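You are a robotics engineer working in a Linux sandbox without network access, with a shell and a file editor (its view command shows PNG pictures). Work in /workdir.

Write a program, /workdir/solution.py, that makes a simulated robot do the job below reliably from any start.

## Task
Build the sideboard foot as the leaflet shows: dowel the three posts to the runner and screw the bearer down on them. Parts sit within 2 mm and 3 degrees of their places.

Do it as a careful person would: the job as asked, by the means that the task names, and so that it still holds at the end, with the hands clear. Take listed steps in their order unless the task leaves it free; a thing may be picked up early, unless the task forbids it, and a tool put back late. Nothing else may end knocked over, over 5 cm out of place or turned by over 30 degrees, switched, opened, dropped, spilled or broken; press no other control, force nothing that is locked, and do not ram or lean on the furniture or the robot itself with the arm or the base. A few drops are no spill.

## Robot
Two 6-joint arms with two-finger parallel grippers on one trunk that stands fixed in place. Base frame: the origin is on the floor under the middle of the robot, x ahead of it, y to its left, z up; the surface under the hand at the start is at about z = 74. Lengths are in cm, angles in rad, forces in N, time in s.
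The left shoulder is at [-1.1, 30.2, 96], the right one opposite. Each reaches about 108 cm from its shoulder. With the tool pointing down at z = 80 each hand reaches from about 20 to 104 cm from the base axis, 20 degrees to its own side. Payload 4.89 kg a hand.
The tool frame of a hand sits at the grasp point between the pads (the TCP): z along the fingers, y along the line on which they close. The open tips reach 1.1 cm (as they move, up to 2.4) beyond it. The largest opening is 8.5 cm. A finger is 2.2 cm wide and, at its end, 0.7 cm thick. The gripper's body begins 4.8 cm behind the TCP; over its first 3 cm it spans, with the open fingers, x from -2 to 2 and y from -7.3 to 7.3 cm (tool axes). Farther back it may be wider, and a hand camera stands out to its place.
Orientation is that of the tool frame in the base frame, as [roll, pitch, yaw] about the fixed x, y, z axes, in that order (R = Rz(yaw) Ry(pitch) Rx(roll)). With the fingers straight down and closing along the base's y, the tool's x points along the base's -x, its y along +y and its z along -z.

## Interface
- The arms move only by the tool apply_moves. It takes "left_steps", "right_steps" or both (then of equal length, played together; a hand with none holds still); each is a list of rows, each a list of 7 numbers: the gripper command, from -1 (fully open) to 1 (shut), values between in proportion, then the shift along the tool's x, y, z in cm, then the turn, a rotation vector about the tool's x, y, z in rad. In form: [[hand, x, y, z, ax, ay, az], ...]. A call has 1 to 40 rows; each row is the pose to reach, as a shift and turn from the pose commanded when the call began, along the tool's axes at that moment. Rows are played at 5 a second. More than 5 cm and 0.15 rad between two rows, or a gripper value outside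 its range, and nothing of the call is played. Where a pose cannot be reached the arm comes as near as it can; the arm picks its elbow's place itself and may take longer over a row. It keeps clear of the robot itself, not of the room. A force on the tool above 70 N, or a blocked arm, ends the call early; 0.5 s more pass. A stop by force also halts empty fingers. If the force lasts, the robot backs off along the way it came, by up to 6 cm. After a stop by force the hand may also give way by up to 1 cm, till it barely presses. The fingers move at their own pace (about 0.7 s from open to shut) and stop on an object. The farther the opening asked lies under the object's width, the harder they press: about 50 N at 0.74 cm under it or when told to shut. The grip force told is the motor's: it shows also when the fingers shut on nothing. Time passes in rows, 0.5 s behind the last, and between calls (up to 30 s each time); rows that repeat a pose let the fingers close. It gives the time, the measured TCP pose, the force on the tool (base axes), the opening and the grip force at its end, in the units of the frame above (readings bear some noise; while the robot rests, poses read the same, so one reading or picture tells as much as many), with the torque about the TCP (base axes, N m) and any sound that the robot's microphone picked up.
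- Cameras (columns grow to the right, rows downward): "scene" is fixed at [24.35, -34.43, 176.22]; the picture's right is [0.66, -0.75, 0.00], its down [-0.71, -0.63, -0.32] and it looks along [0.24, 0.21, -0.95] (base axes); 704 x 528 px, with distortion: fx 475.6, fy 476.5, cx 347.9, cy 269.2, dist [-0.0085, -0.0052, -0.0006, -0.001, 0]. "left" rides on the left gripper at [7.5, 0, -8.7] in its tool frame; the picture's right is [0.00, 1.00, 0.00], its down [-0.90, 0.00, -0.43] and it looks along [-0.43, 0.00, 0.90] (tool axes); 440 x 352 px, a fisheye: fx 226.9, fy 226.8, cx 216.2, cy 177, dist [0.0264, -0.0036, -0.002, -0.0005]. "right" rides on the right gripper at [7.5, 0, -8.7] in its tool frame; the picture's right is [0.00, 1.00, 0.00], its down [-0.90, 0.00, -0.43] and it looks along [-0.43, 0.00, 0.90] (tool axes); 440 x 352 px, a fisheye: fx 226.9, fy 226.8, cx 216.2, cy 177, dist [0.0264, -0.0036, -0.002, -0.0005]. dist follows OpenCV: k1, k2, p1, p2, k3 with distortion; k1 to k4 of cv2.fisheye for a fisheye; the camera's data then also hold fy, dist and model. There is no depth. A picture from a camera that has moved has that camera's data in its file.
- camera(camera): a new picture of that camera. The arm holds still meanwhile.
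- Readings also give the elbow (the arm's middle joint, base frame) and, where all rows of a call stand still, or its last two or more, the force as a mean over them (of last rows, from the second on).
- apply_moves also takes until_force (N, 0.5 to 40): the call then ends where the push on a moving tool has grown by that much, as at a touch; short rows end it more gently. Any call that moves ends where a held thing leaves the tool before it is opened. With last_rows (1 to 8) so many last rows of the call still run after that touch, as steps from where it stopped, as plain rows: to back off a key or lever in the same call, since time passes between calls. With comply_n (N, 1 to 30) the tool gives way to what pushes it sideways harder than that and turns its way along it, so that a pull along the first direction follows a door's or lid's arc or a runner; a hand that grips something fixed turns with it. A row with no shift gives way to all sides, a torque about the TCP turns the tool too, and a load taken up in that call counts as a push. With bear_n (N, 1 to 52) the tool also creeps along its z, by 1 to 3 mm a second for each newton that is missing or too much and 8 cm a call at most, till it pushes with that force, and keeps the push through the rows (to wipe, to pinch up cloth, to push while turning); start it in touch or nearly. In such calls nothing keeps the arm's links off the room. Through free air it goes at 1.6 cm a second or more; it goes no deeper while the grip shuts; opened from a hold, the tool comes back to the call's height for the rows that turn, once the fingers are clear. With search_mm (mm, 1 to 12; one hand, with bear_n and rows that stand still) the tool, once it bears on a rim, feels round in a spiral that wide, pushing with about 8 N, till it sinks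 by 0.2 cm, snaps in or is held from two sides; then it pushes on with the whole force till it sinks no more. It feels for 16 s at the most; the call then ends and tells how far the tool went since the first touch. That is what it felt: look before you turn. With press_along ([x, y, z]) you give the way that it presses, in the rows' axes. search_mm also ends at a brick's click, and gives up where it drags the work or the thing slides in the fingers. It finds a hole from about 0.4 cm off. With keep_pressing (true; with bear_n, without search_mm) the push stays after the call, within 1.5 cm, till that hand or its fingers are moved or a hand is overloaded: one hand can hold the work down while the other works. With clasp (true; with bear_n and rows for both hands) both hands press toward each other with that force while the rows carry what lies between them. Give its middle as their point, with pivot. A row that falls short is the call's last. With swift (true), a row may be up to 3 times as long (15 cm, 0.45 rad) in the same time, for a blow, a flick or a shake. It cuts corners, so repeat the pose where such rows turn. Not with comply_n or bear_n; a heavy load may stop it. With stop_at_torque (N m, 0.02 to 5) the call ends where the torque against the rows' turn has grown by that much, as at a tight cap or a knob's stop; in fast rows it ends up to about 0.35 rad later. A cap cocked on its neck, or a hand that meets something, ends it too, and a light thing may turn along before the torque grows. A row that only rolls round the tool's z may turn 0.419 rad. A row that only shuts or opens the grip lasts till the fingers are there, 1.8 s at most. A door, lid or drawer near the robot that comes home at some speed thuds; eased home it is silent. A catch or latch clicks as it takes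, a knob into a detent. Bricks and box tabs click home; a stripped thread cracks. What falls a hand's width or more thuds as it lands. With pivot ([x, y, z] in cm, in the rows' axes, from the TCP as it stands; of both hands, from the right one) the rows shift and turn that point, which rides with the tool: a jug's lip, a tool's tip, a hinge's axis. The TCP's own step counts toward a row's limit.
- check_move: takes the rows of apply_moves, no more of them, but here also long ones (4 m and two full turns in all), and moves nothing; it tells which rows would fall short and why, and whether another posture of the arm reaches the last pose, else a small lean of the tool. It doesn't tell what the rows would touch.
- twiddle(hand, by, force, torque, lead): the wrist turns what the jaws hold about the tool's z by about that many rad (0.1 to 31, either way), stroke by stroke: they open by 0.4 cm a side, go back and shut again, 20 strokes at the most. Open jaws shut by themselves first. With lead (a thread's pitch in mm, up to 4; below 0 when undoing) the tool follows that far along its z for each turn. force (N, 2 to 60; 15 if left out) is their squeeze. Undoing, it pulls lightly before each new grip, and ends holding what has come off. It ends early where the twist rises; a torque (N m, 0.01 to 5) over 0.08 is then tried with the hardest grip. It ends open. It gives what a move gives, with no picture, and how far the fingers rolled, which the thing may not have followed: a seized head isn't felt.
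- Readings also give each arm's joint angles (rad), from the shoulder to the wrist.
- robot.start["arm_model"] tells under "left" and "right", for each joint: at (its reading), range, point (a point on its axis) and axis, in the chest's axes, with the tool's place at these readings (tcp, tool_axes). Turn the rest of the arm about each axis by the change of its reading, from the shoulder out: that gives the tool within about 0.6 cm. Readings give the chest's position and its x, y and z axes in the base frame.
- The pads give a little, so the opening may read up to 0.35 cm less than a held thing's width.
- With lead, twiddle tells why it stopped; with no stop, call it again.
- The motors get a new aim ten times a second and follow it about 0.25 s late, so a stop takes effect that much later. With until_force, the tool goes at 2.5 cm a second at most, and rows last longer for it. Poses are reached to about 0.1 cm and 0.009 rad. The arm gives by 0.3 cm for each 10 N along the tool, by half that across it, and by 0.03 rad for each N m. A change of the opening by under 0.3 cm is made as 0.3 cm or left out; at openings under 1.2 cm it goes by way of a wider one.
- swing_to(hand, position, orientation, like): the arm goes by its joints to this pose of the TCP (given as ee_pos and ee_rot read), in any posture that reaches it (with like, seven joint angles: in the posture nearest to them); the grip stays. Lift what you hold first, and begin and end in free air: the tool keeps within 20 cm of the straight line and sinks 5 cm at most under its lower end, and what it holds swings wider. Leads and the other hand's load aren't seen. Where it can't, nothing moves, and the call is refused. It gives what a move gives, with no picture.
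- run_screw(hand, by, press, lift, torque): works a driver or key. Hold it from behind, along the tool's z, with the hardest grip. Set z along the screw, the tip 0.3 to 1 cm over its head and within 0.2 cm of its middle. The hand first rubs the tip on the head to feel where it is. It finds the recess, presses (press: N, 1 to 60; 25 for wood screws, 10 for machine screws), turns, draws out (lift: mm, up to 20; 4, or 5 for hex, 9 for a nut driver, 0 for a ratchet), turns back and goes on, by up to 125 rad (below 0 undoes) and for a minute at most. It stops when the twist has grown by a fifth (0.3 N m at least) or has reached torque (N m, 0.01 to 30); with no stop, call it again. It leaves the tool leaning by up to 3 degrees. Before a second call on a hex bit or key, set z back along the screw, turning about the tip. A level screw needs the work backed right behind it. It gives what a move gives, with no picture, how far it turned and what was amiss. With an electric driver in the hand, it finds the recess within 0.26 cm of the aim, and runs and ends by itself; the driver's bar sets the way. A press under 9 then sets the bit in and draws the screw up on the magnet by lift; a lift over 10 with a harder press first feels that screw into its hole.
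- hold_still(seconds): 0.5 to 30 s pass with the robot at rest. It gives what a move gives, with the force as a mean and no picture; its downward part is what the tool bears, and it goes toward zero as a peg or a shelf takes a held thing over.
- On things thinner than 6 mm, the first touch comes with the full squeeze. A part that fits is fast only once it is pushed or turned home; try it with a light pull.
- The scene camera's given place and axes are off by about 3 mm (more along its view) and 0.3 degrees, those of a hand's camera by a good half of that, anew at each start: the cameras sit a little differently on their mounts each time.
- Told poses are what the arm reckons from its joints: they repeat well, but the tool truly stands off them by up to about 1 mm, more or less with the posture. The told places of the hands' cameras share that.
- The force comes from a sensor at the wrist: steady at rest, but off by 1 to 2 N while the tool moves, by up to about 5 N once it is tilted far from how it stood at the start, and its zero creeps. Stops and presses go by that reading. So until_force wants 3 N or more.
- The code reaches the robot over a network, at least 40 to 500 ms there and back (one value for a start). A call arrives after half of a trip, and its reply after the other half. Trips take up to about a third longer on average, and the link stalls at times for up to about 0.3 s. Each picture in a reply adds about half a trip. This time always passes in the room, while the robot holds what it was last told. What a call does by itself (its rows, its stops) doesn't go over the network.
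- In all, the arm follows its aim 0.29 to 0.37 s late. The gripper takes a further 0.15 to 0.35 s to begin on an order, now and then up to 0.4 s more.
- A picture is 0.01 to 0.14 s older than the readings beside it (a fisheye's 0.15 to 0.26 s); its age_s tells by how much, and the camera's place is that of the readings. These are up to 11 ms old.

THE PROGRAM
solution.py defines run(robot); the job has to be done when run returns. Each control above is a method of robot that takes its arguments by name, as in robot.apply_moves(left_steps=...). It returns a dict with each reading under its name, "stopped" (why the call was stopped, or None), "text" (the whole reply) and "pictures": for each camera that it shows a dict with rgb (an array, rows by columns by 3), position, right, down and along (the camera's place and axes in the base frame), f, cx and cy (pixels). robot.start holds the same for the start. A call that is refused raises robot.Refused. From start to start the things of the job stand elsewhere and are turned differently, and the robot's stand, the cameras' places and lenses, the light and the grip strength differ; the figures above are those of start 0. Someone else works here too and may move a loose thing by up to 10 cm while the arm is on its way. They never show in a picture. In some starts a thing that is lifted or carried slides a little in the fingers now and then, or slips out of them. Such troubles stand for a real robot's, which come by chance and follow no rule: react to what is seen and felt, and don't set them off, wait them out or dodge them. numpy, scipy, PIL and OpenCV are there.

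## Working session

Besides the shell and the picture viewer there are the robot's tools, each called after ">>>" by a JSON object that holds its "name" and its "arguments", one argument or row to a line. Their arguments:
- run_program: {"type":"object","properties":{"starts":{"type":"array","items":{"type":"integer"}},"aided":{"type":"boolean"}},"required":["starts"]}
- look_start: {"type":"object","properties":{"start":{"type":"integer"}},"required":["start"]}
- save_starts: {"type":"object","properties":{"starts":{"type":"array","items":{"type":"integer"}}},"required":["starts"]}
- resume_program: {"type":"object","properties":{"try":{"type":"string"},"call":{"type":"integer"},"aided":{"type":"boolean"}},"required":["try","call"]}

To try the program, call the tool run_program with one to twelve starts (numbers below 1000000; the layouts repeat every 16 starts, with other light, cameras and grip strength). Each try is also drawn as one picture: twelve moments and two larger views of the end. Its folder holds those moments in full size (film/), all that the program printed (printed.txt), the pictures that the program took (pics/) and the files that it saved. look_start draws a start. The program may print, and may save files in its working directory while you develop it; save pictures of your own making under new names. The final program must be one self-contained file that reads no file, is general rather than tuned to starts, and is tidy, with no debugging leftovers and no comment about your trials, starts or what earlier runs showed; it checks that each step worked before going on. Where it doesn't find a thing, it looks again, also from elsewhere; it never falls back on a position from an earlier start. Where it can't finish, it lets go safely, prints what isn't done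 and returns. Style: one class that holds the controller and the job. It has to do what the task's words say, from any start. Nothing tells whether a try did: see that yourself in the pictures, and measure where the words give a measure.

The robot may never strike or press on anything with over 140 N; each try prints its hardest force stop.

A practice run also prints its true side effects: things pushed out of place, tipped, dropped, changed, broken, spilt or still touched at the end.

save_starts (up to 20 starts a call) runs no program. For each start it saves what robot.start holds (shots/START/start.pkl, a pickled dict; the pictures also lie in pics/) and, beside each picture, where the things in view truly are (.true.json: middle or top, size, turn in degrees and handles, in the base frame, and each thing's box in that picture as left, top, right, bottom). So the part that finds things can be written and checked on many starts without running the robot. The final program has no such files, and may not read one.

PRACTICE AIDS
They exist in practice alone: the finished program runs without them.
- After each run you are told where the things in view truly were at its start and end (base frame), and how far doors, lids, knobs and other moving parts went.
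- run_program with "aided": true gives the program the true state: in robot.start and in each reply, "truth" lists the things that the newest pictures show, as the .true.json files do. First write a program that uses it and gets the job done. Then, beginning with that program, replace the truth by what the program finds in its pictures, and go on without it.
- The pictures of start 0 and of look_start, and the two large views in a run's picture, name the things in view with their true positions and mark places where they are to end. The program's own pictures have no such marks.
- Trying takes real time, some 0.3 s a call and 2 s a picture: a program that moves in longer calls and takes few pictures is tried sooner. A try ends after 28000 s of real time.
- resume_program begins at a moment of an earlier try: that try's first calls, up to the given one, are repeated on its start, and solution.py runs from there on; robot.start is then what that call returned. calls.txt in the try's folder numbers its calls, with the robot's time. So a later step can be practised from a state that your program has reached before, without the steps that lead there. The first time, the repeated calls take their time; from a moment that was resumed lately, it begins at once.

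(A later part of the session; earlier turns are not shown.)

```bash
cd /workdir; sed -n 420,830p dev/b_job.py
```

```text
    def overlook(self, thing):
        """The tool pose from which the camera sees all of a long thing from straight above."""
        return self.grasp('left', thing.spot(0, 0, max(thing.top(), BENCH + 8) + 9), QUARTERS[1::2]) @ pose((-5, 0, 0))

    def calibrate_camera(self, hand):
        for _ in range(3):
            views = [self.watch(self.runner, hand, lambda: self.over_runner(0, 86), 0.5)]
            views += [self.view_from(hand, self.over_runner(-7, z, turn))
                      for z, turn in ((86, 1.1), (86, -1.1), (108, -1.1), (108, 1.1))]
            error, frame, misfits = calibrate(views, self.runner.frame)
            if len(misfits) >= 14 and misfits.std() < 0.4:
                self.mount[hand] = error
                return self.runner.put(frame)
        raise Trouble(f'the {hand} camera cannot be calibrated')

    def sort_posts(self, overview):
        """Tells the narrow post from the wide ones."""
        for view in overview:
            view.frame = view.told @ self.mount[view.hand]
        for post in self.posts:
            views = [self.view_from('left', pointing_down([*post.frame[:2, 3], 88]))]
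            views += [view for view in overview if np.linalg.norm(view.frame[:2, 3] - post.frame[:2, 3]) < 30]
            seen = best(fit(views, Thing(part, post.frame @ pose(turn=(0, 0, turn))), reaches=(8, 6, 4, 2.5, 2))
                        for part in (WIDE, NARROW) for turn in (0, np.pi / 2))
            post.part, post.frame = seen.part, seen.frame
        if [post.part is NARROW for post in self.posts].count(True) != 1:
            raise Trouble('the posts cannot be told apart')

    def sort_slots(self):
        """Tells the stand's dowels from its screws by their colour."""
        def viewpoint(ahead=-2, aside=2.5):
            return self.grasp('right', self.stand.spot(0, 0, 87), QUARTERS[1::2]) @ pose((ahead, aside, 0))

        views = [self.watch(self.stand, 'right', viewpoint, 0.55), self.view_from('right', viewpoint(-2, -2.5)),
                 self.view_from('right', viewpoint(-5, 0))]
        self.stand.put(self.fit_thing(self.stand, views).frame)
        order = sorted(SLOTS, key=partial(slot_yellowness, views, self.stand.frame))
        self.screw_slots, self.dowel_slots = sorted(order[:3]), sorted(order[3:])

    def find_parts(self):
        overview = self.survey()
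        self.park('right')
        self.calibrate_camera('left')
        self.sort_posts(overview)
        self.park('left')
        self.calibrate_camera('right')
        self.sort_slots()

    # ------------------------------------------------------------------------------------ dowels

    def take_dowel(self):
        """Draws a dowel out of the stand; tells with which hand."""
        slot = self.dowel_slots[0]

        def grasp():
            return self.grasp(hand, self.stand.spot(*slot, 80.6), QUARTERS, self.stand)

        for _ in range(4):
            hand = self.hand_for(self.stand.spot(*slot, 80.6)[:3, 3], 'right')
            self.opening[hand] = 2.4
            self.watch(self.stand, hand, lambda: raised(grasp(), 6) @ pose((-2, 0, 0)), 0.55)
            if self.close_on(hand, grasp(), DOWEL.size[0]):
                place = upright(*self.stand.spot(*self.dowel_slots.pop(0), 77.8)[:3, 3], heading(self.tool(hand)))
                in_hand = inverse(self.tool(hand)) @ place
                in_hand[1, 3] = 0
                self.hold(hand, Thing(DOWEL, place), in_hand)
                self.lift(hand, 2, stride=0.5)
                self.lift(hand, 2)
                return hand
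        raise Trouble('no dowel comes out of the stand')

    def insert_dowel(self, hand, x):
        def goal():
            tool = self.grasp(hand, self.runner.spot(x, 0, RUNNER_TOP + 4.6), np.arange(0, 6, np.pi / 6), self.runner)
            return tool @ pose((-self.held[hand].in_hand[0, 3], 0, 0))

        for _ in range(3):
            self.watch(self.runner, hand, lambda: at_height(goal(), 85) @ pose((-2, 0, 0)))
            self.travel(hand, goal(), rest=1)
            self.settle(hand, goal(), 4.3)
            self.lower(hand, RUNNER_TOP + 2.8, 15, 0.15)
            if self.height(hand) < RUNNER_TOP + 3.9:
                self.let_go(hand, 2.4)
                self.runner.holes.remove(x)
                return self.rise(hand, 82.5)
        raise Trouble('the dowel does not go into its hole')

    def set_dowel(self, x):
        hand = self.take_dowel()
        self.insert_dowel(hand, x)
        if abs(self.press(hand, DOWEL_TOP, (48, 60))) > HOME:
            raise Trouble('the dowel does not go home')

    # ------------------------------------------------------------------------------------ posts

    def take_post(self, post):
        """Lifts a post by its ends; tells with which hand."""
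        def grasp():
            return self.grasp(hand, raised(post.frame, 0.7), QUARTERS[1::2], post)

        for _ in range(4):
            hand = self.hand_for(raised(post.frame, 0.7)[:3, 3], 'left')
            self.opening[hand] = post.part.size[0] + 2.0
            self.watch(post, hand, lambda: raised(grasp(), 8))
            if self.close_on(hand, grasp(), post.part.size[0]):
                self.hold(hand, post, inverse(grasp()) @ post.frame)
                self.lift(hand, 3, stride=1.5, rest=2)
                return hand
        raise Astray(post)

    def insert_post(self, hand, post, x):
        def goal():
            seats = [self.runner.spot(x, 0, DOWEL_TOP + 3.3) @ pose(turn=(0, 0, turn)) for turn in (0, np.pi)]
            return min((seat @ inverse(post.in_hand) for seat in seats), key=lambda tool: abs(heading(tool)))

        for _ in range(3):
            self.watch(self.runner, hand, lambda: self.over_runner(x, 87) @ pose((-4, 0, 0)))
            if not self.measure_load(hand):
                break
            self.move(hand, raised(goal(), 1), goal(), stride=2, rest=1)
            self.settle(hand, goal(), 4.0)
            self.lower(hand, goal()[2, 3] - 1.9, 22, 0.15)
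            if not self.measure_load(hand):
                break
            seat = self.runner.spot(x, 0, POST_TOP - 3)
            off = (self.tool(hand) @ post.in_hand - seat)[:3, 3]
            if np.abs(off[:2]).max() < 0.7 and -0.5 < off[2] < 1.1:
                self.let_go(hand, post.part.size[0] + 2.0).frame = seat
                over = pointing_down([*seat[:2, 3], 87], heading(self.aim[hand]))
                return self.move(hand, at_height(self.aim[hand], 87), over, stride=2, rest=1)
            self.lift(hand, 3, rest=2)
        self.put_back(hand)
        raise Astray(post)

    def set_post(self, part, x):
        post = min((post for post in self.posts if post.part is part and post not in self.runner.riders),
                   key=lambda post: np.linalg.norm(post.frame[:2, 3] - self.runner.spot(x, 0, 0)[:2, 3]))
        hand = self.take_post(post)
        self.insert_post(hand, post, x)
        proud = self.press(hand, POST_TOP, (64 if part is WIDE else 48, 66))
        if proud < -HOME:
            raise Astray(post)
        if proud > HOME:
            raise Trouble(f'the {part.name} does not go home')
        self.runner.riders.append(post)

    # ------------------------------------------------------------------------------------ a fallen post

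    def fit_tumbled(self, thing, views, starts):
        thing.holes, fits = [], []
        for thing.frame in starts:
            fits.append(self.fit_thing(thing, views, slack=TUMBLED, reaches=(7, 5, 3, 2.5, 2)))
        thing.holes, thing.frame = list(thing.part.marks), best(fits).frame
        return best(fits).quality

    def inspect_post(self, post):
        """Measures how a post lies and, if an end is up, which; False if it is not where it was thought."""
        self.park('right')
        over = [*post.frame[:2, 3], post.top() + 8]
        views = [self.view_from('left', pointing_down(over, yaw)) for yaw in (1.3, 0, -1.3)]
        swaps = [pose(turn=turn) for turn in (*np.eye(3) * np.pi / 2, *np.outer((0, 1, -1), (1.2092,) * 3))]
        quality = self.fit_tumbled(post, views, [post.frame @ swap for swap in swaps])
        if post.frame[2, 2] < 0:
            post.frame = post.frame @ FLIP
        if post.frame[2, 2] > 0.9 and foot_darkness(views, post) > 0.3:
            post.frame = post.frame @ FLIP
        return quality > 0.7

    def find_fallen(self, thing):
        poses = stretched_poses if thing is self.bearer else tumbled_poses
        inspect = self.inspect_bearer if thing is self.bearer else self.inspect_post
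        self.park('right')
        x, y = thing.frame[:2, 3]
        for ahead, aside in ((0, 0), (0, 14), (8, -6), (-8, 6), (0, -16)):
            views = self.look_around('left', x + ahead, y + aside)
            for starts in poses(views, thing.part, (x + ahead, y + aside), self.standing(thing), self.clearance):
                if self.fit_tumbled(thing, views, starts) > 0.5 and self.stands_free(thing.part, thing.frame, thing) \
                        and inspect(thing):
                    return
        raise Trouble(f'the fallen {thing.part.name} is not found')

    def clear_spot(self, post):
        """The place and direction on the bench with the most room for tipping a post."""
        def tools(spot):
            return [raised(spot, 2.5) @ FLIP @ pose(turn=(0, lean, 0)) for lean in (TIPPING, 0, TIPPING - np.pi / 2)]

        def room(spot):
            points = np.vstack([carry(tool, body) for tool in tools(spot)])
            beyond = np.maximum(points[:, :2], (spot[0, 3], -np.inf))
            least = min(3.0, gap(points, self.standing(post)), self.clearance(beyond).min())
            return least - 0.02 * np.linalg.norm(spot[:2, 3] - post.frame[:2, 3]) - 0.2 * abs(yaw_of(spot))

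        body = np.vstack([hand_points(7.5), lattice((-6, -6, -30), (6, 6, -20))[::3]])
        shoulder = self.robot.start['arm_model']['left']['point'][0][:2]
        places = [place for place in product(range(28, 72, 2), range(-14, 34, 2))
                  if min(self.clearance(place), gap([(*place, BENCH + 1)], self.standing(post))) > 5
                  and np.linalg.norm(np.subtract(place, shoulder)) > 34]
        spots = [upright(*place, BENCH, yaw) for place, yaw in product(places, np.linspace(-2, 2, 9))]
        for spot in sorted(spots, key=room, reverse=True)[:150]:
            if self.reaches('left', raised(tools(spot)[1], 15), *tools(spot)):
                return spot
        raise Trouble(f'there is no room to stand the {post.part.name} up')

    def fetching_grasp(self, hand, post, goal):
        """The grasp from above, on any two faces of a post, that leaves the hand most room."""
        options = []
        for axis, side, back in product(range(3), (1, -1), (0.9, 2.0)):
            across = side * post.frame[:3, axis]
            level = pointing_down(post.frame[:3, 3], np.arctan2(-across[0], across[1]))
            grasp = level @ pose(turn=(-np.arcsin(across[2]), 0, 0)) @ pose((0, 0, -back))
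            twist = max(abs(heading(grasp)), abs(heading(goal @ inverse(post.frame) @ grasp)))
            if abs(across[2]) < 0.6:
                self.opening[hand] = post.part.size[axis] + 1.8
                room = min(0.8, self.room(hand, [raised(grasp, z) for z in (0, 2, 4, 6)], post))
                options.append((room - 0.2 * back - 0.5 * abs(across[2]) - 0.03 * twist - (twist > 2.4), grasp))
        return max(options, key=lambda option: option[0])[1]

    def shift_post(self, hand, post, grasp, goal):
        in_hand = inverse(grasp) @ post.frame
        width = np.abs(in_hand[1, :3]) @ post.part.size
        self.opening[hand] = width + 1.8
        if self.close_on(hand, grasp, width):
            self.hold(hand, post, in_hand)
            self.lift(hand, 4.5)
            self.travel(hand, raised(goal @ inverse(in_hand), 4.5), rest=1)
            self.lower(hand, self.height(hand) - 5, 5, 0.3)
            self.let_go(hand, width + 1.8).frame = goal
            self.lift(hand, 8)

    def tip_post(self, post, spot):
        """Gives a post that rests at a spot a quarter turn about the spot's y."""
        axes = (inverse(spot) @ post.frame)[:2, :3]
        ahead, aside = axes[:, np.argmax(np.abs(axes[0]))]
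        level = pointing_down(post.frame[:3, 3], yaw_of(spot) + np.arctan(aside / ahead))
        tipped = pose(turn=-np.pi / 2 * level[:3, 1]) @ post.frame
        grasp = level @ pose(turn=(0, TIPPING, 0)) @ pose((0, 0, -1.2))
        self.shift_post('left', post, grasp, laid_down(post.part, tipped, spot))

    def stand_up(self, post):
        """Finds a fallen post and tips it, a quarter turn at a time, till it stands on its foot."""
        self.find_fallen(post)
        spot = None
        for _ in range(7):
            flat = post.corners()[:, 2].min() < BENCH + 0.4 and np.abs(post.frame[2, :3]).max() > 0.995
            grasp = self.grasp('left', raised(post.frame, 0.7), QUARTERS[1::2], post)
            if flat and post.frame[2, 2] > 0.9 and (spot is not None or self.room('left', [grasp], post) > 0.8):
                post.frame = post.spot(0, 0, BENCH + 3)
                return
            spot = self.clear_spot(post) if spot is None else spot
            there = inverse(spot) @ post.frame
            if abs(there[2, 2]) < 0.9 and there[0, 2] < 0:
                post.frame, there = post.frame @ FLIP, there @ FLIP
            if flat and np.linalg.norm(there[:2, 3]) < 2 and max(there[0, 2], -there[2, 2]) > 0.95:
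                self.tip_post(post, spot)
            else:
                hand = self.hand_for(raised(post.frame, 0.9)[:3, 3], 'left')
                ready = laid_down(post.part, post.frame, spot)
                self.shift_post(hand, post, self.fetching_grasp(hand, post, ready), ready)
            if not self.inspect_post(post):
                self.find_fallen(post)
        raise Trouble(f'the fallen {post.part.name} cannot be stood up')

    # ------------------------------------------------------------------------------------ bearer

    def take_bearer(self, aside):
        """Grips the bearer, whose middle then lies this far aside of the hand's as the camera sees it."""
        bearer = self.bearer
        self.opening['left'] = 7.5
        for _ in range(4):
            self.watch(bearer, 'left', partial(self.overlook, bearer), 0.6)
            yaws = [wrap(yaw_of(bearer.frame) + turn) for turn in (0, np.pi)]
            grasp = pointing_down(carry(bearer.frame, (0, 0, 1.4)), max(yaw for yaw in yaws if yaw < 2.4))
            if self.close_on('left', grasp, BEARER.size[1]):
                if 0.0 in self.fit_thing(bearer, [self.look('left')], reaches=FINE).marks:
                    in_hand = inverse(grasp) @ bearer.frame
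                    in_hand[:2, 3] = (inverse(self.tool('left')) @ bearer.frame)[0, 3], aside
                    return self.hold('left', bearer, in_hand)
                self.jaws('left', 7.5)
        raise Astray(bearer)

    def beside_runner(self):
        """A free place for the bearer on the robot's side of the runner."""
        side = np.sign(inverse(self.runner.frame)[1, 3])
        body = lattice(*np.outer((-0.5, 0.5), BEARER.size))
        spots = [self.runner.spot(x, 11 * side, BENCH + 0.9) for x in (0, -3, -6, -9)]
        return max(spots, key=lambda spot: min(2.5, gap(carry(spot, body), self.standing(self.bearer))))

    def holding_bearer(self, place=None):
        """The tool pose that holds the bearer at a place, or else on the posts."""
        place = self.runner.spot(0, 0, BEARER_TOP - 0.9) if place is None else place
        return max((place @ pose(turn=(0, 0, turn)) @ inverse(self.bearer.in_hand) for turn in (0, np.pi)), key=heading)

    def bring_bearer(self):
        """Carries the bearer low from the bench's edge to the runner, and only there up onto the posts."""
        self.lift('left', 1.5)
        if self.bearer.frame[0, 3] < self.beside_runner()[0, 3] - 1:
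            self.travel('left', raised(self.holding_bearer(self.beside_runner()), 1.5), rest=0)
        for _ in range(3):
            z = self.holding_bearer()[2, 3]
            self.move('left', at_height(self.aim['left'], z + 2.5), raised(self.holding_bearer(), 2.5))
            if self.lower('left', z + 0.8, 5, 0.4) or self.lower('left', z - 0.6, 5, 0.12):
                return
            self.watch(self.runner, 'left', lambda: self.holding_bearer() @ pose((0, 8, -5)), 0.6)
        raise Trouble('the bearer does not come to rest on the posts')

    def slide_bearer(self):
        """Eases the bearer off the posts, slides it into line and lets it go; tells the tool's pose at that."""
        goal = at_height(self.holding_bearer(), self.height('left') + 0.15)
        self.move('left', at_height(self.aim['left'], goal[2, 3]), goal, stride=0.5, rest=1)
        self.settle('left', goal, 1.4, BEARER.marks[-1])
        tool = self.tool('left')
        self.let_go('left', 7.5).frame = self.runner.spot(0, 0, BEARER_TOP - 0.9)
        self.lift('left', 5)
        return tool

    def watch_bearer(self):
        self.watch(self.bearer, 'left', partial(self.overlook, self.bearer), 0.6)

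    def bearer_error(self):
        """How far the bearer's holes lie off their places over the runner."""
        holes = np.outer(BEARER.marks, (1, 0, 0))
        return np.hypot(*(carry(inverse(self.runner.frame) @ self.bearer.frame, holes) - holes)[:, :2].T).max()

    def true_bearer(self):
        """Lays the bearer on the posts, and shifts it till the camera shows its holes over the pilot holes."""
        aside = 0.0
        for allowed in (0.085, 0.09, 0.1, 0.11, 0.13, 0.15, 0.18):
            self.take_bearer(aside)
            if self.bearer.frame[2, 3] < POST_TOP:
                self.bring_bearer()
            tool = self.slide_bearer()
            self.watch_bearer()
            if self.bearer_error() < allowed:
                return
            aside = np.clip((inverse(tool) @ self.bearer.frame)[1, 3], -0.15, 0.15)
        raise Trouble('the bearer does not lie true on the posts')

    def set_bearer(self):
        self.park('right')
        self.watch(self.runner, 'left', partial(self.overlook, self.runner))
        self.true_bearer()
        self.runner.riders.append(self.bearer)

    def check_bearer(self):
        """Lays the loose bearer anew if a screw that missed its hole has shifted it."""
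        self.park('right')
        self.runner.riders.remove(self.bearer)
        self.watch_bearer()
        views = [self.view_from('left', self.side_view(turn)) for turn in (0.5, -0.5)]
        self.runner.put(self.fit_thing(self.runner, views, reaches=FINE).frame)
        if self.bearer_error() > 0.17:
            self.true_bearer()
        self.runner.riders.append(self.bearer)
        self.park('left')

    # ------------------------------------------------------------------------------------ a fallen bearer

    def inspect_bearer(self, bearer):
        """Measures how the bearer lies and, if a broad face is up, which; False if it is not where it was thought."""
        self.park('right')
        over = self.overlook(bearer)
        views = [self.view_from('left', over @ pose(shift)) for shift in ((5, -9, 0), (-7, 0, 0), (5, 9, 0))]
        if self.fit_tumbled(bearer, views, [bearer.frame @ pose(turn=(roll, 0, 0)) for roll in (0, 0.3, -0.3)]) < 0.6:
            return False
        if abs(bearer.frame[2, 2]) > 0.7:
            bearer.frame = bearer.frame @ (FLIP if bearer.frame[2, 2] < 0 else np.eye(4))
            close = self.grasp('left', bearer.spot(0, 0, bearer.top() + 4), QUARTERS)
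            view = self.view_from('left', close @ pose((-3, 0, 0)))
            bearer.frame = self.fit_thing(bearer, [view], slack=(0.3, 0.3, 0, 0, 0, 0), reaches=FINE).frame
            if sink_contrast(view, bearer) < 0.13:
                bearer.frame = bearer.frame @ FLIP
        return True

    def bearer_grips(self, offsets):
        """Tool poses in the bearer's frame: across its width and across its thickness, at offsets along it."""
        backs = (1.4, 2.2, 1.4, 2.2)
        return [pose(turn=(0, end, 0)) @ pose(turn=(quarter * np.pi / 2, 0, 0)) @ pose((offset, 0, -backs[quarter]))
                for end, quarter, offset in product((0, np.pi), range(4), offsets)]

    def open_for(self, hand, part, grip):
        """Opens the hand for a grip on a part; tells the part's width there."""
        width = np.abs(grip[:3, 1]) @ part.size
        self.opening[hand] = width + 1.8
        return width

    def drag_bearer(self):
        """Draws the bearer away from the runner under the finger tips."""
        away = self.runner.frame[:3, 1] * np.sign((inverse(self.runner.frame) @ self.bearer.frame)[1, 3])
        self.opening['left'] = 0
        tool = self.grasp('left', self.bearer.spot(0, 0, self.bearer.top() + 2.4), QUARTERS, self.bearer)
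        self.travel('left', raised(tool, 2))
        if self.lower('left', BENCH + 3, 5):
            self.move('left', pose(6 * away) @ self.aim['left'], stride=0.7, bear_n=10)
            self.aim['left'] = self.tool('left')
        self.lift('left', 6)
        self.bearer.frame = pose(6 * away) @ self.bearer.frame

    def hand_over(self, grip):
        """Passes the left hand's load to the right one, which takes it at this grip in the load's frame."""
        load = self.held['left']
        self.travel('left', MEETING)
        self.measure_load('left', slides=(0, 0.7, 1.4))
        goal = self.tool('left') @ load.in_hand @ grip
        width = self.open_for('right', load.part, grip)
        self.travel('right', goal @ pose((0, 0, -9)))
        if self.move('right', goal, stride=0.6, until_force=8) or abs(self.jaws('right', 0) - width) > 0.35:
            raise Trouble(f'the {load.part.name} cannot be handed over')
        self.let_go('left', load.width + 1.8)
        self.hold('right', load, inverse(grip))
        self.move('left', MEETING @ pose((0, 0, -9)), stride=2)
        self.park('left')
```

```bash
cd /workdir; sed -n 830,1160p dev/b_job.py
```

```text
        self.park('left')

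    def shift_bearer(self, grip):
        """Lays the bearer beside the runner, with a quarter turn from hand to hand if that brings its top round."""
        bearer, hand = self.bearer, 'left'
        if not self.close_on(hand, bearer.frame @ grip, self.open_for(hand, BEARER, grip)):
            return
        self.hold(hand, bearer, inverse(grip))
        self.lift(hand, 2)
        if grip[2, 2] > 0.5 or grip[2, 1] < -0.5:
            offset = grip[:3, 3] @ grip[:3, 0]
            turned = (grip @ pose(turn=(-np.pi / 2, 0, 0)))[:3, :3]
            taking = next(each for each in self.bearer_grips([offset - 11]) if np.allclose(each[:3, :3], turned))
            self.hand_over(taking)
            hand, grip = 'right', taking
        spot = self.beside_runner()
        level = self.grasp(hand, at_height(spot, BENCH + np.abs(grip[:3, 2]) @ BEARER.size / 2), QUARTERS[::2])
        goal = level @ pose(grip[:3, 3] @ grip[:3, :3])
        self.travel(hand, raised(goal, 2.5), rest=1)
        self.lower(hand, goal[2, 3] - 0.6, 5, 0.2)
        self.let_go(hand, bearer.width + 1.8).frame = goal @ bearer.in_hand
        self.lift(hand, 8)

    def right_bearer(self):
        """Finds the fallen bearer and brings it to lie flat, with its top up and room for the hand."""
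        def room(grip):
            self.open_for('left', BEARER, grip)
            return self.room('left', [raised(bearer.frame @ grip, z) for z in (0, 2, 4, 6)], bearer)

        def workable(grip):
            tool = bearer.frame @ grip
            return tool[2, 2] < -0.65 and abs(heading(tool)) < 2.3 and room(grip) > 0.15

        def merit(grip):
            return min(0.8, room(grip)) - 0.4 * grip[2, 1] - 0.02 * abs(grip[0, 3]) - (bearer.frame @ grip)[2, 2]

        bearer = self.bearer
        self.find_fallen(bearer)
        for _ in range(6):
            middle = self.bearer_grips([0])[2]
            if bearer.frame[2, 2] > 0.998 and bearer.frame[2, 3] < BENCH + 1.3 and room(middle) > 0.6:
                bearer.frame = bearer.spot(0, 0, BENCH + 0.9)
                return
            grips = [grip for grip in self.bearer_grips((2, 4, 6, 8)) if workable(grip)]
            if grips:
                self.shift_bearer(max(grips, key=merit))
            else:
                self.drag_bearer()
            if not self.inspect_bearer(bearer):
                self.find_fallen(bearer)
        raise Trouble('the fallen bearer cannot be laid right')

    # ------------------------------------------------------------------------------------ screws

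    def take_driver(self):
        driver = self.driver
        self.opening['right'] = 7.0

        def viewpoint(turn=np.pi / 2):
            return pointing_down([*driver.frame[:2, 3], 101], wrap(yaw_of(self.block.frame) + turn))

        for _ in range(3):
            views = [self.watch(self.block, 'right', viewpoint, 0.55), self.view_from('right', viewpoint(np.pi))]
            driver.put(self.fit_thing(driver, views, reaches=(8, 5, 3, 2)).frame)
            grasp = pointing_down([*driver.frame[:2, 3], DRIVER_TOP - 2.85], wrap(yaw_of(driver.frame) + np.pi))
            if self.close_on('right', grasp, 4.2):
                self.hold('right', driver, inverse(at_height(grasp, self.height('right'))) @ driver.frame)
                self.block.riders.remove(driver)
                self.panel_offset = driver.in_hand[2, 3] - panel_ends(self.look('right'), self.tool('right'))[0]
                return self.lift('right', 8, stride=1)
        raise Trouble('the driver cannot be gripped')

    def follow_driver(self, view):
        """Corrects the driver's pose for its sliding and tilting in the fingers; a tilt makes its panel seem longer."""
        near, far = panel_ends(view, self.tool('right'))
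        tilt = pose(turn=(0, TILT_PER_CM * (far - near - PANEL), 0))
        self.driver.in_hand = tilt @ pose((0, 0, near + self.panel_offset), (np.pi, 0, 0))

    def bit_at(self, point, above=0.0, yaw=np.pi):
        """The tool pose that holds the driver upright with the tip of its bit this far over a point."""
        return raised(upright(*point, yaw), above) @ inverse(self.driver.in_hand @ BIT)

    def bring_bit(self, goal):
        """Brings the bit down to a goal from just above it; False if it touches something on the way."""
        self.move('right', raised(goal, 2.0), raised(goal, 1.2), stride=2, rest=1)
        if self.lower('right', goal[2, 3], 4, 0.3):
            return False
        self.settle('right', goal, 21.0)
        return True

    def run_driver(self, **options):
        try:
            self.reading = self.robot.run_screw(hand='right', **options)
        except self.robot.Refused:
            self.reading = self.robot.hold_still(seconds=0.5)
        self.aim['right'] = self.tool('right')
        self.check_loads()

    def over_slot(self, above):
        """The tool pose with the bit this far over the place of the next screw's head in the stand."""
        return self.bit_at(self.stand.spot(*self.screw_slots[0], SCREW_HEAD)[:3, 3], above)

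    def watch_slot(self):
        """How dark the next screw's slot looks: a head hides it, an empty one shows its hole."""
        view = self.watch(self.stand, 'right', lambda: self.over_slot(7) @ pose((-5, 0, 0)), 0.6)
        self.follow_driver(view)
        mouth = np.array([*self.screw_slots[0], STAND.size[2] / 2])
        return find_mark(view, view.usable, self.stand.frame, mouth, 0.24, 0.3)[1] or 0.0

    def take_screw(self):
        """Draws a screw out of the stand on the magnet of the bit."""
        if self.screw_on_bit:
            return
        if not self.held['right']:
            self.take_driver()
        full = self.watch_slot()
        for nudge in NUDGES * 2:
            self.move('right', self.over_slot(6))
            if self.bring_bit(self.over_slot(0.6) @ pose((nudge, 0, 0))):
                self.run_driver(by=6, press=5, lift=20)
            self.lift('right', 3, stride=0.5)
            self.lift('right', 3)
            self.screw_on_bit = self.watch_slot() > max(0.08, full + 0.04)
            if self.screw_on_bit:
                return
        raise Trouble('the screw does not come out of the stand')

    def return_screw(self):
        """Lowers the screw into its slot again and levers the bit off it."""
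        def lever(lean):
            tip = self.driver.in_hand @ BIT
            turns = [tip @ pose(turn=(turn, 0, 0)) @ inverse(tip) for turn in np.linspace(0, lean, 9)]
            return [self.aim['right'] @ turn for turn in turns]

        empty = self.watch_slot()
        for nudge in NUDGES:
            self.bring_bit(self.over_slot(SCREW_HANG - 0.2) @ pose((nudge / 2, 0, 0)))
            if not self.lower('right', self.over_slot(0.5)[2, 3], 4, 0.3):
                way = max(lever(-0.5), lever(0.5), key=lambda way: self.room('right', way, self.stand))
                self.move('right', *way, way[-1] @ pose((0, 0, -2)), stride=1)
            self.lift('right', 6)
            self.screw_on_bit = self.watch_slot() > empty / 2
            if not self.screw_on_bit:
                return

    def drive_screw(self, x, patience=len(NUDGES)):
        """Drives the screw on the bit home; False if its hole is still empty after so many attempts."""
        def viewpoint():
            return self.bit_at(self.bearer.spot(x, 0, BEARER_TOP)[:3, 3], SCREW_HANG + 5) @ pose((-4, 0, 0))

        for attempt, nudge in enumerate(NUDGES):
            view = self.watch(self.runner, 'right', viewpoint, 0.5)
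            self.follow_driver(view)
            hole, empty = self.hole_in(self.bearer, x, view)
            if empty and attempt >= patience:
                return False
            self.bring_bit(self.bit_at(hole, SCREW_HANG + 0.7) @ pose((nudge / 2, 0, 0)))
            self.run_driver(by=125, press=35, lift=15)
            tight = 'twist' in (self.reading['stopped'] or '')
            self.follow_driver(self.look('right'))
            down = (self.tool('right') @ self.driver.in_hand @ BIT)[2, 3] < BEARER_TOP + 0.3
            self.rise('right', self.bit_at(hole, SCREW_HANG + 2)[2, 3])
            if tight and down:
                self.screw_on_bit = False
                self.screw_slots.pop(0)
                if self.hole_in(self.bearer, x, self.view_from('right', viewpoint()))[1]:
                    raise Trouble('the screw has been lost on the way')
                self.bearer.holes.remove(x)
                return True
            if len(self.bearer.holes) == len(BEARER.marks):
                self.check_bearer()
        raise Trouble('the screw does not go home')

    def set_screw(self, x, **options):
        """Fetches and drives a screw; a driver that has shifted far in the fingers is put back, to be taken anew."""
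        self.park('left')
        self.take_screw()
        driven = self.drive_screw(x, **options)
        askew, _, reach = (self.driver.in_hand @ BIT)[:3, 3]
        if driven and (abs(askew) > 0.8 or reach > 19.9):
            self.return_driver()
        return driven

    def set_left_screw(self):
        """If this screw misses its pilot hole, the middle one goes in first and draws the bearer into line."""
        if not self.set_screw(-12.5, patience=2):
            self.set_middle_screw()
            self.set_screw(-12.5)

    def side_view(self, turn=0.0):
        """The tool pose from which the camera sees the posts under the bearer."""
        return self.over_runner(0, 86, turn) @ pose((6.5, 0, 0)) @ pose(turn=(0, -0.6, 0))

    def side_grip(self, pitch, back):
        """The tool pose that slopes in under the bearer to the narrow post, drawn back by this much."""
        z = RUNNER_TOP + 0.35 + 1.1 * np.cos(pitch)
        depth = ((POST_TOP - z) * np.cos(pitch) - 2.25) / np.sin(pitch) - 2.5
        return (self.over_runner(0, z) @ pose((-depth, 0, 0)) @ pose(turn=(0, pitch - np.pi / 2, 0))
                @ pose((0, 0, -2.5 - back)))

    def set_middle_screw(self):
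        """The narrow post can spin on its one dowel, so the left hand holds it square meanwhile."""
        if 0.0 not in self.bearer.holes:
            return
        self.take_screw()
        self.park('right')
        self.opening['left'] = 6.5
        self.watch(self.runner, 'left', lambda: self.over_runner(0, 96) @ pose((-2, 0, 0)), 0.5)
        self.move('left', self.over_runner(0, 96) @ pose((6.5, 0, 0)), self.side_view(), rest=1)
        pitches = (pitch for pitch in SIDE_PITCHES
                   if self.reaches('left', self.side_grip(pitch, 5), self.side_grip(pitch, 0)))
        pitch = next(pitches, SIDE_PITCHES[0])
        self.move('left', self.side_grip(pitch, 5), rest=2)
        try:
            if self.move('left', self.side_grip(pitch, 0), stride=0.5, until_force=6):
                raise Trouble('the fingers do not get round the narrow post')
            self.settle('left', self.side_grip(pitch, 0), 1.0)
            if abs(self.jaws('left', 0) - NARROW.size[0]) > 0.3:
                raise Trouble('the narrow post is not held square')
            self.drive_screw(0.0)
        finally:
            self.jaws('left', 6.5)
            self.move('left', self.side_grip(pitch, 5), stride=1)
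            self.move('left', self.side_view())

    def return_driver(self):
        """Stands the driver in its hole in the block again, turned as it was."""
        def over_hole(above, hole=None):
            hole = self.block.spot(-DRIVER_SEAT, 0, BLOCK_TOP)[:3, 3] if hole is None else hole
            return self.bit_at(hole, above, yaw_of(self.block.frame))

        for nudge in NUDGES:
            view = self.watch(self.block, 'right', lambda: over_hole(8) @ pose((-3, 0, 0)), 0.6)
            self.follow_driver(view)
            hole, _ = self.hole_in(self.block, -DRIVER_SEAT, view)
            if self.bring_bit(over_hole(0.5, hole) @ pose((nudge, 0, 0))):
                self.lower('right', over_hole(-7)[2, 3], 7, 0.3)
            if self.height('right') < over_hole(-5.5)[2, 3]:
                self.let_go('right', 7.0).frame = self.driver_seat()
                self.block.riders.append(self.driver)
                return self.lift('right', 7, stride=1.5)
            self.rise('right', over_hole(3)[2, 3])
        raise Trouble('the driver does not go into its block')

    def post_turns(self, view):
        """How far a view shows each post turned against the runner."""
        self.runner.put(self.fit_thing(self.runner, [view], reaches=FINE).frame)
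        fits = [self.fit_thing(post, [view], slack=(0.3, 0.3, 0, 0, 0, 0.3), reaches=FINE) for post in self.posts]
        return [wrap(yaw_of(seen.frame) - yaw_of(self.runner.frame), np.pi) if seen.quality > 0.6 else np.inf
                for seen in fits]

    def check_foot(self):
        self.park('right')
        turns = []
        for turn in (0.5, -0.5, 0.0):
            self.move('left', self.side_view(turn), rest=2)
            turns.append(self.post_turns(self.look('left')))
        self.move('left', self.over_runner(0, 96) @ pose((6.5, 0, 0)))
        if np.abs(np.median(turns, axis=0)).max() > np.radians(3):
            raise Trouble('a post does not stand square')

    # ------------------------------------------------------------------------------------ the whole

    def steps(self):
        steps = [('find the parts', self.find_parts)]
        for name, part, x, holes in STATIONS:
            steps += [(f'set a dowel for the {name} post', partial(self.set_dowel, hole)) for hole in holes]
            steps += [(f'set the {name} post', partial(self.set_post, part, x))]
        return steps + [('lay the bearer on the posts', self.set_bearer),
                        ('drive the right screw', partial(self.set_screw, 12.5)),
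                        ('drive the left screw', self.set_left_screw),
                        ('drive the middle screw', self.set_middle_screw),
                        ('put the driver back', self.return_driver), ('check the foot', self.check_foot)]

    def persist(self, step):
        """Does a step, and does it anew after setting right a part that has gone astray in it."""
        astray = None
        for _ in range(7):
            try:
                if astray:
                    self.recover(astray)
                return step()
            except Astray as mishap:
                astray = mishap.args[0]
        raise Trouble(f'the {astray.part.name} cannot be kept in hand')

    def recover(self, thing):
        if thing in self.posts:
            self.stand_up(thing)
        elif thing is self.bearer and not self.held['right']:
            self.right_bearer()
        else:
            raise Trouble(f'the {thing.part.name} is lost')

    def put_back(self, hand):
        """Sets what the hand holds down where it was taken from."""
        load = self.held[hand]
        if load is self.driver:
            if self.screw_on_bit:
                self.return_screw()
            return self.return_driver()
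        goal = load.frame @ inverse(load.in_hand)
        self.lift(hand, 4)
        self.travel(hand, raised(goal, 6))
        self.lower(hand, goal[2, 3] - 0.3, 5)
        self.let_go(hand, min(OPEN, load.width + 1.8))
        self.lift(hand, 6)

    def clear_hands(self):
        for hand in HANDS:
            try:
                if self.held[hand]:
                    self.put_back(hand)
                self.park(hand)
            except (Trouble, Astray, self.robot.Refused):
                print(f'The {hand} hand could not be cleared properly.')

    def build(self):
        steps = self.steps()
        try:
            while steps:
                self.persist(steps[0][1])
                steps.pop(0)
            print('The foot is built.')
        except Exception as trouble:
            print(f'Stopped: {trouble}. Not done: ' + '; '.join(name for name, _ in steps) + '.')
        self.clear_hands()


def run(robot):
    FootBuilder(robot).build()
```

```bash
cd /workdir; cat dev/dbg.py; echo ------; cat dev/mk.sh; echo ------; cat dev/e22.py; echo -----; cat dev/e17.py; echo ----; cat dev/sum.sh; nproc
```

```text
import os, pickle, json, time, inspect, traceback
np.set_printoptions(precision=2, suppress=True, linewidth=200)
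LOG = open('log.txt', 'a', buffering=1); say = print
def print(*a, **k): say(*a, **k, file=LOG)
SKIP = ('play', 'move', 'run', 'call', '<listcomp>', '<module>', 'look', 'main', '_run_code', '_run_module_code', 'run_path', '_run_module_as_main', '<genexpr>', '<lambda>', 'build', 'step', 'view_from', 'wrapped', 'lift')
def who(n=9): return '<'.join(fr.function for fr in inspect.stack(0)[2:n] if fr.function not in SKIP)
class Spy:
    def __init__(s, robot): s.r = robot; s.n = 0; s.start = robot.start; s.Refused = robot.Refused; s.known = {}; s.last = robot.start; s.seen = []; s.b = None
    def __getattr__(s, name):
        f = getattr(s.r, name)
        def call(**kw):
            try: res = f(**kw)
            except s.Refused as e: print('REFUSED', name, e); raise
            s.n += 1; w = who()
            if name == 'camera':
                h = kw['camera']; s.last = res if 'left_ee_pos' in res else s.last
                d = dict(res['pictures'][h]); d['who'] = w; d['truth'] = res.get('truth'); d['width'] = s.last[h + '_width'] if h != 'scene' else 0
                d['hand'] = h; d['mount'] = s.b.mount.get(h); s.b.reading = s.last; d['tools'] = {k: s.b.tool(k) for k in HANDS}; d['held'] = {k: v and (v.part.name, v.in_hand) for k, v in s.b.held.items()}
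                pickle.dump(d, open(f'v{s.n:03d}.pkl', 'wb')); s.seen = res.get('truth') or []
                extra = ''
                load = s.b.held.get(h)
                if load and s.seen:
                    T = s.b.tool(h); key = {'driver': 'electric cross screwdriver'}.get(load.part.name, load.part.name)
                    c = [t for t in s.seen if t['name'].endswith(key)]
                    if c:
                        t = min(c, key=lambda t: np.linalg.norm(np.array(t['centre']) - T[:3, 3]))
                        extra = f"INHAND {load.part.name} {carry(inverse(T), t['centre'])} tilt {t.get('tilt')} model {load.in_hand[:3, 3]}"
                        sh = [q for q in s.seen if q['name'].endswith('shaft')]
                        if load.part is DRIVER and sh:
                            p, q = carry(inverse(T), t['centre']), carry(inverse(T), sh[0]['centre'])
                            extra = f"TIP true {q + (q - p) * 0.466} model {(load.in_hand @ BIT)[:3, 3]}"
                print(f'#{s.n} pic {h[0]} {w}', extra)
                for t in s.seen:
                    if t['name'] in ('foot runner', 'foot bearer', 'screw stand', 'tool block', 'narrow post'):
                        o = s.known.get(t['name']); s.known[t['name']] = t
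                        if o and np.linalg.norm(np.subtract(o['centre'], t['centre'])[:2]) > 0.8 and abs(o['centre'][2] - t['centre'][2]) < 0.3 and t['centre'][2] < 78 and not load:
                            print('MOVED', t['name'], o['centre'], o.get('yaw'), '->', t['centre'], t.get('yaw'))
            elif 'left_ee_pos' in res:
                s.last = res
                hs = [h for h in HANDS if h + '_steps' in kw or kw.get('hand') == h] or HANDS
                for h in hs:
                    print(f"#{s.n} t{res['t']:.0f} {h[0]} {w[:44]}", np.array(res[h + '_ee_pos']), *(['rot', np.array(res[h + '_ee_rot']) * 57.3] if name == 'run_screw' else []), 'F', np.array(res[h + '_ft_force']), 'w', res[h + '_width'], 'g', round(res[h + '_grip_force']), re.sub(r'stopped in row \d+ \(\w+ hand\): the force on the tool changed by as much.*', 'TOUCH', res['stopped'] or '')[:200])
                for l in res['text'].split('\n'):
                    if not l.startswith(('t:', 'left_', 'right_', 'chest', 'stopped', 'stops so far', 'truth', 'left joints allow', 'right joints allow', 'turned: 0.0')) and l.strip(): print('      |', l[:400])
            return res
        return call
    def show(s, *names):
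        for t in s.seen:
            if any(n in t['name'] for n in names): print('      T', t['name'], t['centre'], t.get('yaw'), t.get('tilt'), t.get('foot_top_z'))
import re
SPY = None
_fit, _cal, _grey = fit, calibrate, slot_yellowness
def fit(views, thing, *a, **k):
    s = _fit(views, thing, *a, **k); w = who(7); part, start = thing.part, thing.frame
    if not any(x in w for x in ('search', 'fit_block', 'sort_posts', 'fit_tumbled')):
        c = [t for t in SPY.seen if part.name in t['name'] and 'shaft' not in t['name']]
        t = c and min(c, key=lambda t: np.linalg.norm(np.array(t['centre']) - s.frame[:3, 3]))
        d = inverse(start) @ s.frame
        print(f'   fit {part.name} q{s.quality:.2f} n{s.sought.astype(int)} m{len(s.marks)} d', d[:3, 3], np.degrees(turn_of(d)).round(1), 'err', t and (s.frame[:3, 3] - t['centre']), w[:30])
    return s
def calibrate(views, start):
    r = _cal(views, start); print('   cal', len(r[2]), round(r[2].std(), 3)); return r
def slot_yellowness(*a):
    g = _grey(*a); print('   grey', a[2], round(g, 2)); return g
_foot = foot_darkness
def foot_darkness(views, post):
    e = _foot(views, post); print('   foot', round(e, 2)); return e
_sink = sink_contrast
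def sink_contrast(view, bearer):
    e = _sink(view, bearer); print('   sink', round(e, 2), [t.get('tilt') for t in SPY.seen if 'bearer' in t['name']]); return e
_tumbled = FootBuilder.fit_tumbled
def fit_tumbled(self, post, views, starts):
    q = _tumbled(self, post, views, starts)
    c = [t for t in SPY.seen if post.part.name in t['name']]
    t = c and min(c, key=lambda t: np.linalg.norm(np.array(t['centre']) - post.frame[:3, 3]))
    print(f'   tumbled {post.part.name} q{q:.2f} at', post.frame[:3, 3], 'up', post.frame[2, :3], 'z', post.frame[:3, 2], 'err', t and post.frame[:3, 3] - t['centre'], t and (t.get('size'), t.get('tilt')))
    return q
FootBuilder.fit_tumbled = fit_tumbled
_spot = FootBuilder.clear_spot
def clear_spot(self, post):
    t0 = time.time(); s = _spot(self, post); print('   spot', s[:3, 3], round(yaw_of(s), 2), round(time.time() - t0, 1), 's'); return s
FootBuilder.clear_spot = clear_spot
_persist = FootBuilder.persist
def persist(self, step):
    try: return _persist(self, step)
    except Trouble: raise
    except Exception: print('CRASH', traceback.format_exc()); raise
FootBuilder.persist = persist
_recover = FootBuilder.recover
def recover(self, thing):
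    save(self, f'fall{self.robot.n}'); return _recover(self, thing)
FootBuilder.recover = recover
def save(b, tag):
    def enc(v):
        if isinstance(v, Thing): return ('T', id(v))
        if isinstance(v, list): return [enc(x) for x in v]
        if isinstance(v, dict): return {k: enc(x) for k, x in v.items()}
        return v
    alls = {id(t): t for t in b.things + [h for h in b.held.values() if h]}
    d = {k: enc(v) for k, v in vars(b).items() if k not in ('robot', 'steps', 'rise', 'clear_hands', 'take_post', 'insert_post')}
    d['all'] = {i: {k: (v.name if k == 'part' else enc(v)) for k, v in vars(t).items()} for i, t in alls.items()}
    pickle.dump(d, open(f'state_{tag}.pkl', 'wb')); print('STATE', tag, 'call', b.robot.n)
def load(b, path, n=0):
    d = pickle.load(open(path, 'rb')); alls = d.pop('all'); parts = {v.name: v for k, v in globals().items() if isinstance(v, Part)}
    objs = {i: Thing(DOWEL, None) for i in alls}
    def dec(v):
        if isinstance(v, tuple) and len(v) == 2 and isinstance(v[0], str) and v[0] == 'T': return objs[v[1]]
        if isinstance(v, list): return [dec(x) for x in v]
        if isinstance(v, dict): return {k: dec(x) for k, x in v.items()}
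        return v
    for i, t in alls.items(): vars(objs[i]).update({k: parts[v] if k == 'part' else dec(v) for k, v in t.items()})
    vars(b).update({k: dec(v) for k, v in d.items()}); b.reading = {**b.reading, **b.robot.start}; b.robot.start = {**pickle.load(open('/workdir/shots/0/start.pkl', 'rb')), **b.robot.start}; b.robot.last = b.reading; b.robot.n = n
def begin(robot, path=None, n=0, first=0):
    global SPY
    SPY = Spy(robot); b = SPY.b = FootBuilder(SPY)
    if path: load(b, path, n)
    steps = b.steps()
    def wrap_step(i, name, f):
        def step():
            save(b, i if not os.path.exists(f'state_{i}.pkl') else f'{i}_{b.robot.n}'); print('STEP', i, name); return f()
        return name, step
    b.steps = lambda: [wrap_step(i, *s) for i, s in enumerate(steps)][first:]
    return b
def finish(b):
    try: b.build()
    except Exception: print('CRASH', traceback.format_exc())
    for h in HANDS: b.robot.camera(camera=h)
    b.robot.camera(camera='scene')
def run(robot): finish(begin(robot))
def which(robot, cases):
    if len(cases) == 1: return cases[0]
    for case in cases:
        for l in open(f'/workdir/runs/{case[0]}/log.txt'):
            m = re.match(rf'#{case[2]} t(\d+) (\w) \S* ?\[(.*?)\]', l)
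            if m and abs(int(m[1]) - robot.start['t']) < 1.6 and np.allclose(np.array(m[3].split(), float), robot.start[{'l': 'left', 'r': 'right'}[m[2]] + '_ee_pos'], atol=0.1): return case
    raise Exception('no case')
------
#!/bin/bash
cd /workdir; cat dev/a_vision.py dev/b_job.py dev/dbg.py ${1:+dev/$1.py} > solution.py; python3 -m pyflakes solution.py 2>/dev/null | grep -v "redefinition\|imported but"; python3 -c "import ast;ast.parse(open('/workdir/solution.py').read())"
------


_err = FootBuilder.bearer_error
def bearer_error(self):
    holes = np.outer(BEARER.marks, (1, 0, 0))
    e = (carry(inverse(self.runner.frame) @ self.bearer.frame, holes) - holes)[:, :2]
    print(f'BERR along {e[1, 0]:+.2f} L {e[0, 1]:+.2f} R {e[2, 1]:+.2f} -> {_err(self):.3f}')
    return _err(self)
FootBuilder.bearer_error = bearer_error
_slide = FootBuilder.slide_bearer
def slide_bearer(self):
    n = self.robot.n; tool = _slide(self)
    holes = np.outer(BEARER.marks, (1, 0, 0)); f = tool @ self.bearer.in_hand
    if f[:3, 0] @ self.runner.frame[:3, 0] < 0: f = f @ pose(turn=(0, 0, np.pi))
    e = (carry(inverse(self.runner.frame) @ f, holes) - holes)[:, :2]
    print(f'BPRE along {e[1, 0]:+.2f} L {e[0, 1]:+.2f} R {e[2, 1]:+.2f} calls {self.robot.n - n} in_hand', self.bearer.in_hand[:3, 3])
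    return tool
FootBuilder.slide_bearer = slide_bearer
_true = FootBuilder.true_bearer
def true_bearer(self):
    _true(self)
    if np.linalg.norm(self.runner.frame[:2, 3] - (52.5, -7.9)) < 0.6 and not hasattr(self, 'injected'):
        self.injected = True; real = self.runner.frame
        self.runner.frame = real @ pose((12.5, -0.02, 0)) @ pose(turn=(0, 0, 0.2 / 25)) @ pose((-12.5, 0, 0))
        _true(self); self.runner.frame = real; print('INJECTED'); self.bearer_error()
FootBuilder.true_bearer = true_bearer
-----


def run(robot):
    early = robot.start['t'] < 900
    b = begin(robot, '/workdir/runs/038_start165/state_11.pkl', 272 if early else 338, first=11 if early else 13)
    b.aim = {h: b.tool(h) for h in HANDS}
    b.hang = SCREW_HANG
    steps = b.steps
    if early:
        b.bearer.holes = list(BEARER.marks)
        def again():
            b.check_bearer(); b.robot.show('bearer', 'runner'); print('ERR', b.bearer_error())
            b.drive_screw(12.5)
        b.steps = lambda: [('again', again)] + steps()
    else:
        b.steps = lambda: steps()[:1]
    finish(b)
----
#!/bin/bash
for d in /workdir/runs/$1*; do echo "== $(basename $d)"; grep -E "Stopped|CRASH|MOVED|built|slipped|REFUSED|Error" $d/log.txt | sed 's/Not done: \([^;]*\);.*/[\1]/' | cut -c1-170; done
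2
```

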